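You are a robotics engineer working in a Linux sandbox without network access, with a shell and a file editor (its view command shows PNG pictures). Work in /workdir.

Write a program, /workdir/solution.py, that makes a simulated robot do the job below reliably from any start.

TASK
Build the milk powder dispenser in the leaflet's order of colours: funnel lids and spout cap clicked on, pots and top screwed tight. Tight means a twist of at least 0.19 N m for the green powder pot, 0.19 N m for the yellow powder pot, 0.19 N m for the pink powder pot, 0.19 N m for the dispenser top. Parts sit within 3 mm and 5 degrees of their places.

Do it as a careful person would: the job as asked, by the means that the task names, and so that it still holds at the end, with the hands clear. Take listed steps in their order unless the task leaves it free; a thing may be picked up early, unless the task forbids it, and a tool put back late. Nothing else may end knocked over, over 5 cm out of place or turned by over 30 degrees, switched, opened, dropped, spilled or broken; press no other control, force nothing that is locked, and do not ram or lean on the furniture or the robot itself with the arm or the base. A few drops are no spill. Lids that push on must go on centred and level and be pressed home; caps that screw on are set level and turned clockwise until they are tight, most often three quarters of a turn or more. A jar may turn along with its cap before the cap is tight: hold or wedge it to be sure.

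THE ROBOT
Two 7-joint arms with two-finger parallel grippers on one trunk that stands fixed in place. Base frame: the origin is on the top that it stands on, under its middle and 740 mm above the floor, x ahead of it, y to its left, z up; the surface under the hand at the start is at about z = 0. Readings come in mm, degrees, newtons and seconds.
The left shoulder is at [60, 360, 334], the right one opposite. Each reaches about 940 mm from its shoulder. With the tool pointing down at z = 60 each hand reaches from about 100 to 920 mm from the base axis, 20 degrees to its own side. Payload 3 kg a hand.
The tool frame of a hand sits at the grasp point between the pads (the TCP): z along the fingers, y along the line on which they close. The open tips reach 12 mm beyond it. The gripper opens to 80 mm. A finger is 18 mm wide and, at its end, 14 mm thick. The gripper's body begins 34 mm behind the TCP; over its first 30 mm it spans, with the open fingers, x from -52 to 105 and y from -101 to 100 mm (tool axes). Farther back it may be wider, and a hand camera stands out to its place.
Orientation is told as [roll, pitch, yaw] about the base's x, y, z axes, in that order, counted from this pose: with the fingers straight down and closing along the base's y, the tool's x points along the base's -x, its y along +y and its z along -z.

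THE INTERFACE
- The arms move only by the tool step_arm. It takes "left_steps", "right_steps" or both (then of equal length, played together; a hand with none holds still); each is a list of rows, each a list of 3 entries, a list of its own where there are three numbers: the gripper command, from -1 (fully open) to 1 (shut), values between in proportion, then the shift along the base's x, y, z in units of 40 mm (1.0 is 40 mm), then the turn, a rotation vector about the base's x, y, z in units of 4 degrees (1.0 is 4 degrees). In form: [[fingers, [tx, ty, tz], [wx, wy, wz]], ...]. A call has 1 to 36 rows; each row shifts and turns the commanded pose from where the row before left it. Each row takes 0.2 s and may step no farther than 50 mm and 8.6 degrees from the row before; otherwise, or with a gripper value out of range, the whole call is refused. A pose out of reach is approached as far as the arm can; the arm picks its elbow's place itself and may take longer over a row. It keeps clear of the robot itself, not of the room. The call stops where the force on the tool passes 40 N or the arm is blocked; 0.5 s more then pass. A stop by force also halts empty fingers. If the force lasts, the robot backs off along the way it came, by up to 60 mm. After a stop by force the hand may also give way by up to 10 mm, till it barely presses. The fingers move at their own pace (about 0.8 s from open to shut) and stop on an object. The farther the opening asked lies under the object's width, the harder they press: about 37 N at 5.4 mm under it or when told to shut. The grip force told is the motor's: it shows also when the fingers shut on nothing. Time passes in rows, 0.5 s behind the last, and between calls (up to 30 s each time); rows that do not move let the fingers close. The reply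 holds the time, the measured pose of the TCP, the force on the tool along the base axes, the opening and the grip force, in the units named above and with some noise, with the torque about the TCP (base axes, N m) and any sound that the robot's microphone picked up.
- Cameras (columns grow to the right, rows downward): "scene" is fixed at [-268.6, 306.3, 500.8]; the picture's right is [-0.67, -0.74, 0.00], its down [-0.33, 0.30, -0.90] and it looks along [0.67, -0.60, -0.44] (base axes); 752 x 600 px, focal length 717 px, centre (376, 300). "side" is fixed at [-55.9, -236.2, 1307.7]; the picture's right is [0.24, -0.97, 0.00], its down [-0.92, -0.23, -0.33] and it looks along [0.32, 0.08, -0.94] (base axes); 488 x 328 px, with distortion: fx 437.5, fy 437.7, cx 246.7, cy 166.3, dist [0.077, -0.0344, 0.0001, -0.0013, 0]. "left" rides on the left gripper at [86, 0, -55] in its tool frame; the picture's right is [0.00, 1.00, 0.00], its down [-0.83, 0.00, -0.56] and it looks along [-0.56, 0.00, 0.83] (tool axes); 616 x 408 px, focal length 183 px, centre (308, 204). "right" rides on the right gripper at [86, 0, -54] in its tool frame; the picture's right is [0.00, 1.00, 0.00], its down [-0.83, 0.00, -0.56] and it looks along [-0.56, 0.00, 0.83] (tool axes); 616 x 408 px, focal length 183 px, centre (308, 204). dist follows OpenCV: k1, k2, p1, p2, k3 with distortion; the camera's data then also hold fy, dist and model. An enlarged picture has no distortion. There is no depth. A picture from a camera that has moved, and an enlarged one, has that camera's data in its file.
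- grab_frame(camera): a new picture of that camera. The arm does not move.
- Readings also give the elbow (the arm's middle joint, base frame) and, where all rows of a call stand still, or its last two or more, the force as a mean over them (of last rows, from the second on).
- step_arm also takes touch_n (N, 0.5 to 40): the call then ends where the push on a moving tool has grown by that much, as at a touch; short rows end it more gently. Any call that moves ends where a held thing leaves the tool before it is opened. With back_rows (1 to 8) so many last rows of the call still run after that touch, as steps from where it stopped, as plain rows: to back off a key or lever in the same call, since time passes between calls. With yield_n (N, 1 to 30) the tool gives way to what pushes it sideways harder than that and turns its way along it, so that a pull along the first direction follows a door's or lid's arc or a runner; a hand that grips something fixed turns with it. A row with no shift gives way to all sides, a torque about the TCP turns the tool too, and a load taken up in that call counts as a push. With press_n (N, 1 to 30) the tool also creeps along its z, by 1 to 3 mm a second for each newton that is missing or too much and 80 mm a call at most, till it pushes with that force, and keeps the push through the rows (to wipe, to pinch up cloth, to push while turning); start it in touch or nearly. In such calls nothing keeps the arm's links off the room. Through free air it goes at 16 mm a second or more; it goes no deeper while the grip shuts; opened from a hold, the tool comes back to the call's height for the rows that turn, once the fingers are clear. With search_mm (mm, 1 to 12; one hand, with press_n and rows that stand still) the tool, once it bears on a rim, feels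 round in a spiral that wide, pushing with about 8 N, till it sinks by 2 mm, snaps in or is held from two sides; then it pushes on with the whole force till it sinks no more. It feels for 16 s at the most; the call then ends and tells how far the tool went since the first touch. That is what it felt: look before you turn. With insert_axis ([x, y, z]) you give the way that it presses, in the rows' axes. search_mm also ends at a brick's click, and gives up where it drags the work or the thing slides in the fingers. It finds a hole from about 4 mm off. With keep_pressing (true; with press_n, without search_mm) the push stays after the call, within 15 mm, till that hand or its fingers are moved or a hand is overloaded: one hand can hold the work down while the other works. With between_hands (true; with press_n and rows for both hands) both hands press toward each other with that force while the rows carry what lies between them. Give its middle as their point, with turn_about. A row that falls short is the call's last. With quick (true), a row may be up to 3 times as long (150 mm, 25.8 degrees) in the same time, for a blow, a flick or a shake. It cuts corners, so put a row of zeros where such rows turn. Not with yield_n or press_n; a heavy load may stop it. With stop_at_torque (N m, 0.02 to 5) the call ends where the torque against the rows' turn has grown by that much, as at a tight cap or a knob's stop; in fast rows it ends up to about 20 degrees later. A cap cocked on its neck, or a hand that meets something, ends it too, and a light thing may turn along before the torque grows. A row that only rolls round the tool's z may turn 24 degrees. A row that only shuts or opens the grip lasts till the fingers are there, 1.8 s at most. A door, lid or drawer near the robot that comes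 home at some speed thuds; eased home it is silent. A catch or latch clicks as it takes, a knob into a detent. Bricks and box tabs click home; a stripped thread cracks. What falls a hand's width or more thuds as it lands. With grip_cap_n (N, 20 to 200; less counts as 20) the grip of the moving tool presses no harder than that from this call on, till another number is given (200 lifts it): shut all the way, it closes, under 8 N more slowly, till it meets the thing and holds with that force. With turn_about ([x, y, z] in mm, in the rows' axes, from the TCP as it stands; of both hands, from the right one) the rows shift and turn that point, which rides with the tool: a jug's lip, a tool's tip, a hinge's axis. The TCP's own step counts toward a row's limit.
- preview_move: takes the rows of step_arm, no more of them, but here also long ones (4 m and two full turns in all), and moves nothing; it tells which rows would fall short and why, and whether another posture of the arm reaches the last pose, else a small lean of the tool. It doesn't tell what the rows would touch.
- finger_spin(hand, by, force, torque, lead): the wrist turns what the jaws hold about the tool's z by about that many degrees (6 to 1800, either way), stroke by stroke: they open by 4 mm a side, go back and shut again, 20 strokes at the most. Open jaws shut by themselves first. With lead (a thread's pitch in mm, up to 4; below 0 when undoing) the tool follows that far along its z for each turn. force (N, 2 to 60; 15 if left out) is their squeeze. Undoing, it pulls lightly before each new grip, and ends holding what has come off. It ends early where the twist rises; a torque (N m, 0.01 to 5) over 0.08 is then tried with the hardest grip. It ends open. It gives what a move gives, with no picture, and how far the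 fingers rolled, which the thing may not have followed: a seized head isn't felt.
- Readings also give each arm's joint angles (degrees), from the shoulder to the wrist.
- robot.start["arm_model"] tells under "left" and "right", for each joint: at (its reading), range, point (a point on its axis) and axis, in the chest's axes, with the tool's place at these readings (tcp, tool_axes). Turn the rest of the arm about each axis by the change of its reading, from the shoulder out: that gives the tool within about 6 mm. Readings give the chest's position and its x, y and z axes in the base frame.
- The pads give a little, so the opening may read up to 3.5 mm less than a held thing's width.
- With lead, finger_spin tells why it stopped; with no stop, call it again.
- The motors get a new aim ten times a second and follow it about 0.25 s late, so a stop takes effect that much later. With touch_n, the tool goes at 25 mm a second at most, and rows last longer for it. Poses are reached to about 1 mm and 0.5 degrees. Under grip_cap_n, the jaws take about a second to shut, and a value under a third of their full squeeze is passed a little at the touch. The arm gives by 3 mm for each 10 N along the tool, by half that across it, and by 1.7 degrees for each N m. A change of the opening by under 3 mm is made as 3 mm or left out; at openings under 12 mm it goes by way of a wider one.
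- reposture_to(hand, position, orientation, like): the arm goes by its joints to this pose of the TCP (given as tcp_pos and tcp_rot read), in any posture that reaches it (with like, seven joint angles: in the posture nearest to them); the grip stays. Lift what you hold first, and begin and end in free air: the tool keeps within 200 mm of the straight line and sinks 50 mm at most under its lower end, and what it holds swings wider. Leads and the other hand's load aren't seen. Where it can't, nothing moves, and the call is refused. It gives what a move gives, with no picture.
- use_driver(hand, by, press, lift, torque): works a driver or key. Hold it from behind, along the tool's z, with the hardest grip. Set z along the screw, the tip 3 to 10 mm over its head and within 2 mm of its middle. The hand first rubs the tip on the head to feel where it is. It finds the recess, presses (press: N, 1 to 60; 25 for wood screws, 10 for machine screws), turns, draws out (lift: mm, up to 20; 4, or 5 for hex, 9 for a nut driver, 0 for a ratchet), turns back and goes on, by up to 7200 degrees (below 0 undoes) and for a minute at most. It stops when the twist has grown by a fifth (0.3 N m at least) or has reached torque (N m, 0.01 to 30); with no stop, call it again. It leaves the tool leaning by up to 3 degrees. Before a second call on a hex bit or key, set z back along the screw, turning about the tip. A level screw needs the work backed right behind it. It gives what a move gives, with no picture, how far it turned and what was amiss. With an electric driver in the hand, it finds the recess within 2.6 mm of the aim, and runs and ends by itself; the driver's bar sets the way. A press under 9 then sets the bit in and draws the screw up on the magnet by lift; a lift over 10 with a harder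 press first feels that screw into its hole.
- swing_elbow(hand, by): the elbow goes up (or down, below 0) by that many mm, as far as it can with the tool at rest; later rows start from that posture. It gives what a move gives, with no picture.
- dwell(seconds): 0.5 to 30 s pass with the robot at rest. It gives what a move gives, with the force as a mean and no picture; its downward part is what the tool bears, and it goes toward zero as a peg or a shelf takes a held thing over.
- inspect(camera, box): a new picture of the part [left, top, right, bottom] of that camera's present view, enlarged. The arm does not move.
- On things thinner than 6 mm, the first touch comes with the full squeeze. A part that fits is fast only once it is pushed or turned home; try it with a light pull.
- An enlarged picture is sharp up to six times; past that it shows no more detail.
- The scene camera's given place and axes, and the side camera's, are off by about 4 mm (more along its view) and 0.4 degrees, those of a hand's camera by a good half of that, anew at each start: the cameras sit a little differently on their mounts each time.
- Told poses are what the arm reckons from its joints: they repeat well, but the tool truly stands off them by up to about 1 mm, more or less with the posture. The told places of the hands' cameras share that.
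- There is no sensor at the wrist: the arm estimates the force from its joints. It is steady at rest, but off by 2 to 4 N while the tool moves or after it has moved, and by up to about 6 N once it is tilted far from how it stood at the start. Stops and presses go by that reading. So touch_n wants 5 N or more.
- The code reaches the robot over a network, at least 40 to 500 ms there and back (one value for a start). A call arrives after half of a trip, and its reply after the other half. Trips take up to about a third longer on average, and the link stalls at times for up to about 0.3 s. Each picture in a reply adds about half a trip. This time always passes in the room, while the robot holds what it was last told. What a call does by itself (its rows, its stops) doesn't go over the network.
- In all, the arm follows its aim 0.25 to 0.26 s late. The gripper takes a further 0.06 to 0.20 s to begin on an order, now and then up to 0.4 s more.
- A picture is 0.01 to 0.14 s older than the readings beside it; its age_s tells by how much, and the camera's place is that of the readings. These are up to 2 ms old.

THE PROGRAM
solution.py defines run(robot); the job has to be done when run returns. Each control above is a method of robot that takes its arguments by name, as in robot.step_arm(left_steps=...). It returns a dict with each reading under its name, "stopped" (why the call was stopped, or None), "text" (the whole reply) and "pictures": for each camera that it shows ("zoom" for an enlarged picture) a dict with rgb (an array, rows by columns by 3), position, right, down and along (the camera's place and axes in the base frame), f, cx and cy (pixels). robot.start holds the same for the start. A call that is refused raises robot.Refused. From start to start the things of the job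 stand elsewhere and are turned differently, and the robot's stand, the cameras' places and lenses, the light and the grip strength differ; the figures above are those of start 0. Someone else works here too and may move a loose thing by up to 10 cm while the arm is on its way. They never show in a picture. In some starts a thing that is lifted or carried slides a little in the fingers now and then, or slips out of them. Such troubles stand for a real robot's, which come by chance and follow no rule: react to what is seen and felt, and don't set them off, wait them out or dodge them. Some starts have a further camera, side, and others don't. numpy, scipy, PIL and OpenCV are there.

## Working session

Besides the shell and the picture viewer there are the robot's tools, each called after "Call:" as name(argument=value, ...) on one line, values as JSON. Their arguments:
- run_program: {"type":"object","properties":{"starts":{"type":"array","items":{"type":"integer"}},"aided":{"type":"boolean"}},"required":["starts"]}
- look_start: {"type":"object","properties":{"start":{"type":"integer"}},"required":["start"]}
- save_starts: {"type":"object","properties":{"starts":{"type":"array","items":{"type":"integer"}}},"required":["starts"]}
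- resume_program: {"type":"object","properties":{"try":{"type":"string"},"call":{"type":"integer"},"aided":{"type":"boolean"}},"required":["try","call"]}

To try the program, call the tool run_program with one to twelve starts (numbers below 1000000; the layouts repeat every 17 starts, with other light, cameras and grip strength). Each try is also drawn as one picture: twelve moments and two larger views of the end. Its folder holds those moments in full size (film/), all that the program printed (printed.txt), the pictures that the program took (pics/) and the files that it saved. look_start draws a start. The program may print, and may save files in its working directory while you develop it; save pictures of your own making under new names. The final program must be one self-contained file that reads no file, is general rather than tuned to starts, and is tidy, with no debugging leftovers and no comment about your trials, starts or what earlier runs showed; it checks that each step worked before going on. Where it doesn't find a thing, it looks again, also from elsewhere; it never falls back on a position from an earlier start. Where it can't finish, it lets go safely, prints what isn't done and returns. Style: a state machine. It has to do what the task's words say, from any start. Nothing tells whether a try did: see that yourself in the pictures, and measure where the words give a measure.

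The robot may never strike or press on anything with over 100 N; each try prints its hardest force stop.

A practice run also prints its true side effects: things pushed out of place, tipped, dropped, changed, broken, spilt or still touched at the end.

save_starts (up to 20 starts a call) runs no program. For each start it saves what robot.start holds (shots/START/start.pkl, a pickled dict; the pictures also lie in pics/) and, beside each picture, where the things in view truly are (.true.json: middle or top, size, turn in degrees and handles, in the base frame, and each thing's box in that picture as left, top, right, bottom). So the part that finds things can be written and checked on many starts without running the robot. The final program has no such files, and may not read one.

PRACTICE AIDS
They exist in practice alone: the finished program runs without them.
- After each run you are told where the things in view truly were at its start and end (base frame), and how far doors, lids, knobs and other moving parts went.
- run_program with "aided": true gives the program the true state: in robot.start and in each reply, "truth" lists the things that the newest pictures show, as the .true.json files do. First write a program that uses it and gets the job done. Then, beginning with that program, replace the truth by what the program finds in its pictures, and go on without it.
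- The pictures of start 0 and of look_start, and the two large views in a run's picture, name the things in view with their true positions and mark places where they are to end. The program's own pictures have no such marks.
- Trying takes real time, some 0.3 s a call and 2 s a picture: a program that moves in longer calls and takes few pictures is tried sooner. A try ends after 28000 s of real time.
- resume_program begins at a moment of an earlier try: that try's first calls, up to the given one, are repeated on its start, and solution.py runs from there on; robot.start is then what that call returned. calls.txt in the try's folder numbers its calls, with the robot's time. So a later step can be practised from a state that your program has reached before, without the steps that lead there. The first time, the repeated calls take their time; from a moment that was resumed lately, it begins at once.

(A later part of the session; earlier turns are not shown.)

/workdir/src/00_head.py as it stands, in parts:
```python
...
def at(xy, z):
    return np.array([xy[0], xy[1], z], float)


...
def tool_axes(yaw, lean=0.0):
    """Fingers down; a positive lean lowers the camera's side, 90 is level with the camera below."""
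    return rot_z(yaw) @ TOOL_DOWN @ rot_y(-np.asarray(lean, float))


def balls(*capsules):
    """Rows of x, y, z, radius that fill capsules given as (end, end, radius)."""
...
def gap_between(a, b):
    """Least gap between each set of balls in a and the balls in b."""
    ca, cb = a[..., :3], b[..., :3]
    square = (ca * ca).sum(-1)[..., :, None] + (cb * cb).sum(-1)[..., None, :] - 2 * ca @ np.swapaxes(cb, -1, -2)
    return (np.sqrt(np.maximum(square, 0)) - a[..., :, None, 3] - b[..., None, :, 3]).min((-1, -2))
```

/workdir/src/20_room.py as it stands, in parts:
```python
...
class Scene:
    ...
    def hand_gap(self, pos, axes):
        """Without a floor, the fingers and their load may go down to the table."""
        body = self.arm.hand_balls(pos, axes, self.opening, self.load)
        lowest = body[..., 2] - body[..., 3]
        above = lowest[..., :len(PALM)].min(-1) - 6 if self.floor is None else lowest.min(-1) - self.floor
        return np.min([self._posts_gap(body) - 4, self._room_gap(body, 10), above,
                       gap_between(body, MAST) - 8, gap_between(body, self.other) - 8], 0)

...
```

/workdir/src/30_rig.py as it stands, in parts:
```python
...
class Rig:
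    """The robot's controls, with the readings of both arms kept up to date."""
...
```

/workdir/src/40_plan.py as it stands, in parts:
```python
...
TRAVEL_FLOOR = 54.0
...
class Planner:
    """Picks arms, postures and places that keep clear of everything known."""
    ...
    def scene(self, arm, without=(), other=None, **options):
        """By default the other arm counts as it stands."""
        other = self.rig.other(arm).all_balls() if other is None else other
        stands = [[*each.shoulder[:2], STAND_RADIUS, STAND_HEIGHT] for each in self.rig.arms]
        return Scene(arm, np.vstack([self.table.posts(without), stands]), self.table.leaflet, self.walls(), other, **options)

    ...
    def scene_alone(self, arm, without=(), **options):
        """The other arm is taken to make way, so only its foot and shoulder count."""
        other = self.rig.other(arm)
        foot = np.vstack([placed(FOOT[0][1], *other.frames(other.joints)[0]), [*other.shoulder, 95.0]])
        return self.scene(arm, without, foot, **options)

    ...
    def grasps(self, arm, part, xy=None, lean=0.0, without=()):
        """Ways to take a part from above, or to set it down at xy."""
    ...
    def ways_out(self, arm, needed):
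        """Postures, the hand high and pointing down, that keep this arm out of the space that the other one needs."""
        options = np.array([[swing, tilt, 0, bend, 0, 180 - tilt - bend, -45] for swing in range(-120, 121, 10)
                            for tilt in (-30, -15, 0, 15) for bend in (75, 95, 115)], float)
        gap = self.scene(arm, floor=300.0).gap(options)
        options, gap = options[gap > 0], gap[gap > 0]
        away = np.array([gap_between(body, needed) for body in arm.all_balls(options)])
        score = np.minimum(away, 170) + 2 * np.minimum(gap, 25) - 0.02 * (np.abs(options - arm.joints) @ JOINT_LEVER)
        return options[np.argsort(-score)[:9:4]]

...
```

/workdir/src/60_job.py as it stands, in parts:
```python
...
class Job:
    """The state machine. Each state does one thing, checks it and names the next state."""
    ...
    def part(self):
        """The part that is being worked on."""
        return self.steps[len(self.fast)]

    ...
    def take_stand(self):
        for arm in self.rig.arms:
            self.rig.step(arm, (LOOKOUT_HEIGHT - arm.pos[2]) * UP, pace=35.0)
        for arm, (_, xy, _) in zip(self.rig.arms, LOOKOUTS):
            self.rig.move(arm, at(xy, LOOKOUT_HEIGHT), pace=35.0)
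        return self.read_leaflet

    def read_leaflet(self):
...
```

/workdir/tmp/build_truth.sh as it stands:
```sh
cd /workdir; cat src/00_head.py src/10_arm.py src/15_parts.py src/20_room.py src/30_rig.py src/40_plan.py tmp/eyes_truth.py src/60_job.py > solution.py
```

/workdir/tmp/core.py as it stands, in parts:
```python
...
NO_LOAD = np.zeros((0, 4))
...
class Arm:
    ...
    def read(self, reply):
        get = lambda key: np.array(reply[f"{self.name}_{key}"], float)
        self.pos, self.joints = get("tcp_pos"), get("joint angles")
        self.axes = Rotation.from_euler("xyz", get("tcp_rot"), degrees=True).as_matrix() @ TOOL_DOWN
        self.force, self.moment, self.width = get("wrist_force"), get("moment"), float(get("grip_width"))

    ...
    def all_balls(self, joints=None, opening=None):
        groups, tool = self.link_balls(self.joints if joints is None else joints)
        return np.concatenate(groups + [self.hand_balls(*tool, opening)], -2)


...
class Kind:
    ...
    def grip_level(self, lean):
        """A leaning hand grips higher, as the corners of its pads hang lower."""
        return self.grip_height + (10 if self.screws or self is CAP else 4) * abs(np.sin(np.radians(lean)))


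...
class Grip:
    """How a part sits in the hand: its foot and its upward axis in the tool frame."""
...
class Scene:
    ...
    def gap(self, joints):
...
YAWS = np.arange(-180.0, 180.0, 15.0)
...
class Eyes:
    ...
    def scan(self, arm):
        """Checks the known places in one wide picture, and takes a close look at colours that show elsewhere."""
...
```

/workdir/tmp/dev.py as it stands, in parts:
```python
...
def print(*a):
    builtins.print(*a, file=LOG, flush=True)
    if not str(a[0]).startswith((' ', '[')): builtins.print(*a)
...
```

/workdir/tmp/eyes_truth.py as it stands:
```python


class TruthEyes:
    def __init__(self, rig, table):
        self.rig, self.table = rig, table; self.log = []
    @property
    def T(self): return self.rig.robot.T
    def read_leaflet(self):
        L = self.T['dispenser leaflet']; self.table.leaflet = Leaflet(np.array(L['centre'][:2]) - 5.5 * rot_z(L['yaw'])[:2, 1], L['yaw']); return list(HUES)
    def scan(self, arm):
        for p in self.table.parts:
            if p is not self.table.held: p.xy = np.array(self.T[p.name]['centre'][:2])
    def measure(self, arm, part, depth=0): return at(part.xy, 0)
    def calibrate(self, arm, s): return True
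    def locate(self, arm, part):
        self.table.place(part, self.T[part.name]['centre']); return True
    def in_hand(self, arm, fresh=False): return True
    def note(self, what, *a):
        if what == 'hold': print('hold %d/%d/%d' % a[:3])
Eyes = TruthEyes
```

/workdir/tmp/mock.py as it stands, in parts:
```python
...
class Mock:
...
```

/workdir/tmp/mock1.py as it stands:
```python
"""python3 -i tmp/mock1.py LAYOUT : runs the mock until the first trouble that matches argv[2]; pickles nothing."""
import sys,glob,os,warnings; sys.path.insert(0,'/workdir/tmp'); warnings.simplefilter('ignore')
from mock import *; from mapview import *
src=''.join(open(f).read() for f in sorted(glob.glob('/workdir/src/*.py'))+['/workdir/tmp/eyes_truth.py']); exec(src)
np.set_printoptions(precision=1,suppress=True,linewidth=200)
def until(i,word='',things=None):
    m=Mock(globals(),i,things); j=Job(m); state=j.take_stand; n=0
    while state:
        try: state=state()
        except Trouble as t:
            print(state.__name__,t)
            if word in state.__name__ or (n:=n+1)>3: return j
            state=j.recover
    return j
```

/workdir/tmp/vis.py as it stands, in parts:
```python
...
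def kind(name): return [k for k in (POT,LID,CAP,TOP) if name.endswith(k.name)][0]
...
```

```bash
cd /workdir && cat > tmp/d2.py <<'EOF'
exec(open('/workdir/tmp/mock1.py').read())
tr=Rig.travel
def spy(s,scene,goal):
    t=time.time(); j0=scene.arm.joints; r=tr(s,scene,goal)
    print('  travel',scene.arm.name,r,'%.0fs'%(time.time()-t),j0.round(),goal.round(),scene.gap(np.array([j0,goal])))
    return r
Rig.travel=spy
wo=Planner.ways_out
def spy2(s,arm,needed):
    r=wo(s,arm,needed); print('ways_out',arm.name,r,[gap_between(b,needed).round() for b in arm.all_balls(r)]); return r
Planner.ways_out=spy2
j=until(9,'calibrate') 
EOF
export OPENBLAS_NUM_THREADS=1; timeout 100 python3 -u tmp/d2.py | head -40; cat tmp/mockA.txt
```

```text
  travel right True 0s [ -0. -39.   4. 133.   2.  86.   2.] [  1. -39.   3. 133.   2.  86.   3.] [107.5 108. ]
  travel right True 0s [  1. -39.   3. 133.   2.  86.   3.] [ 22.  12.  -1. 145.   0.  23. -69.] [108.   28.5]
ways_out right [] []
ways_out right [] []
ways_out right [] []
ways_out right [] []
ways_out right [] []
ways_out right [] []
calibrate there is no free way for the arm
approach there is no free way for the arm
approach there is no free way for the arm
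approach there is no free way for the arm
approach there is no free way for the arm
right [ 25.5  13.3 -15.8 144.2   9.1  23.3  91.6] [(45.0, np.float64(133.0), 2, array([  86.,   30.,   -5.,  125., -124.,   73., -199.])), (90.0, np.float64(133.0), 2, array([  86.,   30.,   -5.,  125., -124.,   73., -199.])), (135.0, np.float64(133.0), 2, array([  86.,   30.,   -5.,  125., -124.,   73., -199.])), (180.0, np.float64(133.0), 2, array([  86.,   30.,   -5.,  125., -124.,   73., -199.]))]
```

```bash
cd /workdir && python3 - <<'EOF'
def sub(f,a,b,n=1):
    s=open(f).read(); assert s.count(a)>=1,(f,a); assert n!=1 or s.count(a)==1,(f,a,s.count(a)); open(f,'w').write(s.replace(a,b))
sub('src/40_plan.py','''[[swing, tilt, 0, bend, 0, 180 - tilt - bend, -45] for swing in range(-120, 121, 10)
                            for tilt in (-30, -15, 0, 15) for bend in (75, 95, 115)], float)
        gap = self.scene(arm, floor=300.0).gap(options)''','''[[swing, tilt, 0, slope - tilt, 0, 180 - slope, -45] for swing in range(-120, 121, 10)
                            for tilt in (-35, -20, -5, 10) for slope in (65, 80, 95)], float)
        gap = self.scene(arm, floor=TRAVEL_FLOOR).gap(options)''')
EOF
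export OPENBLAS_NUM_THREADS=1; (timeout 500 python3 -u tmp/d1.py 6 > tmp/mockA.txt 2>&1 &); for i in 12 5 9; do echo L$i; timeout 170 python3 -u tmp/d1.py $i; done; cat tmp/mockA.txt
```

```text
L12
  travel left True 4s [ 40. -20.   0. 115.   0.  85. -45.] [   6.    8.   33.  171.  159.   86. -183.] [36.2  5. ]
hold 180/101/-2
  travel left True 6s [ 30.  -5.   0.  70.   0. 115. -45.] [  71.    9.    3.  166. -136.   86. -184.] [45.2  5. ]
hold 180/25/-1
tighten the other hand cannot reach the lid
left [ -35.8   34.9   88.2  136.3  -45.9   52.8 -130.9] []
L5
  travel left True 7s [ 40.  -5.   0.  85.   0. 100. -45.] [  43.   11.   53.  171. -115.   97. -186.] [55.9  5. ]
hold 180/123/-2
  travel left False 19s [ 40.  10.   0.  55.   0. 115. -45.] [ 126.    6.  -16.  172. -100.   88. -182.] [45.2  2.9]
  travel left False 18s [ 40.  10.   0.  55.   0. 115. -45.] [ 126.    6.  -16.  172. -100.   88. -182.] [45.2  5. ]
hold 0/113/4
hold 45/0/14
hold 45/0/4
The dispenser is built.
L9
hold 45/101/9
  travel left True 6s [ 50. -20.   0.  85.   0. 115. -45.] [  56.   14.   16.  156. -138.   85. -190.] [35.8  5. ]
hold 180/25/1
hold 45/0/11
  travel left True 6s [  62.   14.   11.  156. -138.   84. -189.] [ 40. -20.   0. 100.   0. 100. -45.] [ 5.  35.6]
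approach no hand can reach the dispenser top
approach no hand can reach the dispenser top
approach no hand can reach the dispenser top
approach no hand can reach the dispenser top
left [ 42.9   1.3  11.2 121.9  -0.3  56.8 -95.8] [(45.0, np.float64(133.0), 0, array([ -40.,   40.,   55.,  139.,   -6.,  109., -150.])), (90.0, np.float64(133.0), 0, array([ -40.,   40.,   55.,  139.,   -6.,  109., -150.])), (45.0, np.float64(133.0), -2, array([ -48.,   49.,   61.,  139.,  -10.,  110., -141.])), (90.0, np.float64(133.0), -2, array([ -48.,   49.,   61.,  139.,  -10.,  110., -141.]))]
  travel left True 14s [ 40.  -5.   0.  85.   0. 100. -45.] [  56.   10.   40.  168. -115.   94. -187.] [55.9  5. ]
hold 180/123/-1
hold 45/25/-4
hold 45/0/0
hold 45/0/4
The dispenser is built.
```

```bash
cd /workdir && pkill -f d1.py; cat > tmp/d2.py <<'EOF'
exec(open('/workdir/tmp/mock1.py').read())
m=Mock(globals(),9); j=Job(m); j.take_stand(); j.read_leaflet(); j.eyes.scan(None); part=j.steps[-1]; print(part.xy, [(p.name,p.xy) for p in j.steps])
for arm in j.rig.arms:
  for lean in (30.,35.,-45.,-60.,-70.):
    level, up = part.kind.grip_level(lean), tool_axes(0.0, lean)[2]
    load = Grip(part, -level * up, up).balls() if lean else NO_LOAD
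    sc=j.plan.scene_alone(arm,j.steps,opening=80.,load=load)
    g=[sc.hand_gap(at(part.xy,level),tool_axes(y,lean)) for y in YAWS]; w=j.plan.grasps(arm,part,lean=lean,without=j.steps)
    print(arm.name,lean,np.round(g).astype(int),len(w),w and (w[0].score,w[0].path[-1]))
EOF
OPENBLAS_NUM_THREADS=1 timeout 200 python3 tmp/d2.py; grep -n "dispenser top" runs/018_start43/log.txt | head -3;  grep -n "MOVED" runs/018_start43/log.txt | head
```

```text
[ 167. -282.] [('blue powder pot', array([ 426., -110.])), ('blue funnel lid', array([ 317., -129.])), ('green powder pot', array([ 591., -356.])), ('green funnel lid', array([ 311., -287.])), ('yellow powder pot', array([154., 135.])), ('yellow funnel lid', array([163., -12.])), ('pink powder pot', array([ 438., -487.])), ('pink funnel lid', array([ 488., -193.])), ('spout cap', array([101., -87.])), ('dispenser top', array([ 167., -282.]))]
right 30.0 [  -6   -2   -4   -3   -2   -8  -26  -49  -68  -78  -87  -84  -69  -78 -102  -98  -72  -73  -86  -86  -77  -65  -45  -21] 0 []
right 35.0 [  -6   -2   -4   -3   -2   -9  -22  -46  -66  -78  -88  -88  -74  -78 -102  -99  -72  -79  -90  -87  -76  -63  -42  -18] 0 []
right -45.0 [-85 -64 -67 -72 -72 -88 -95 -87 -75 -58 -35 -18 -11 -14 -16 -16 -14 -10 -19 -39 -62 -76 -90 -95] 0 []
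right -60.0 [-102  -85  -70  -85  -99 -105 -101  -86  -72  -51  -26  -18   -8   -2   -4   -3   -2  -10  -20  -30  -55  -75  -89 -104] 0 []
right -70.0 [-105 -101  -72  -86 -119 -111 -103  -85  -69  -46  -26  -18   -8   -6   -6   -6   -6  -10  -20  -27  -51  -73  -88 -105] 0 []
left 30.0 [  -6   -2   -4   -3   -2   -8  -26  -49  -68  -78  -87  -84  -69  -78 -102  -98  -72  -73  -86  -86  -77  -65  -45  -21] 0 []
left 35.0 [  -6   -2   -4   -3   -2   -9  -22  -46  -66  -78  -88  -88  -74  -78 -102  -99  -72  -79  -90  -87  -76  -63  -42  -18] 0 []
left -45.0 [-95 -81 -72 -67 -67 -88 -95 -87 -75 -58 -35 -18 -11 -14 -16 -16 -14 -10 -19 -39 -62 -76 -90 -95] 0 []
left -60.0 [-102  -99  -78  -73  -85 -105 -101  -86  -72  -51  -26  -18   -8   -2   -4   -3   -2  -10  -20  -30  -55  -75  -89 -104] 0 []
left -70.0 [-109 -114  -80  -78 -101 -111 -103  -85  -69  -46  -26  -18   -8   -6   -6   -6   -6  -10  -20  -27  -51  -73  -88 -105] 0 []
22:    cand #14 dispenser top [ 174. -292.] 0.67 -0.03
89:    cand #53 dispenser top [ 242. -236.] 0.08 0.01
168:[401] approach dispenser top left score 4 lean 30 spot [ 400. -240.]
```

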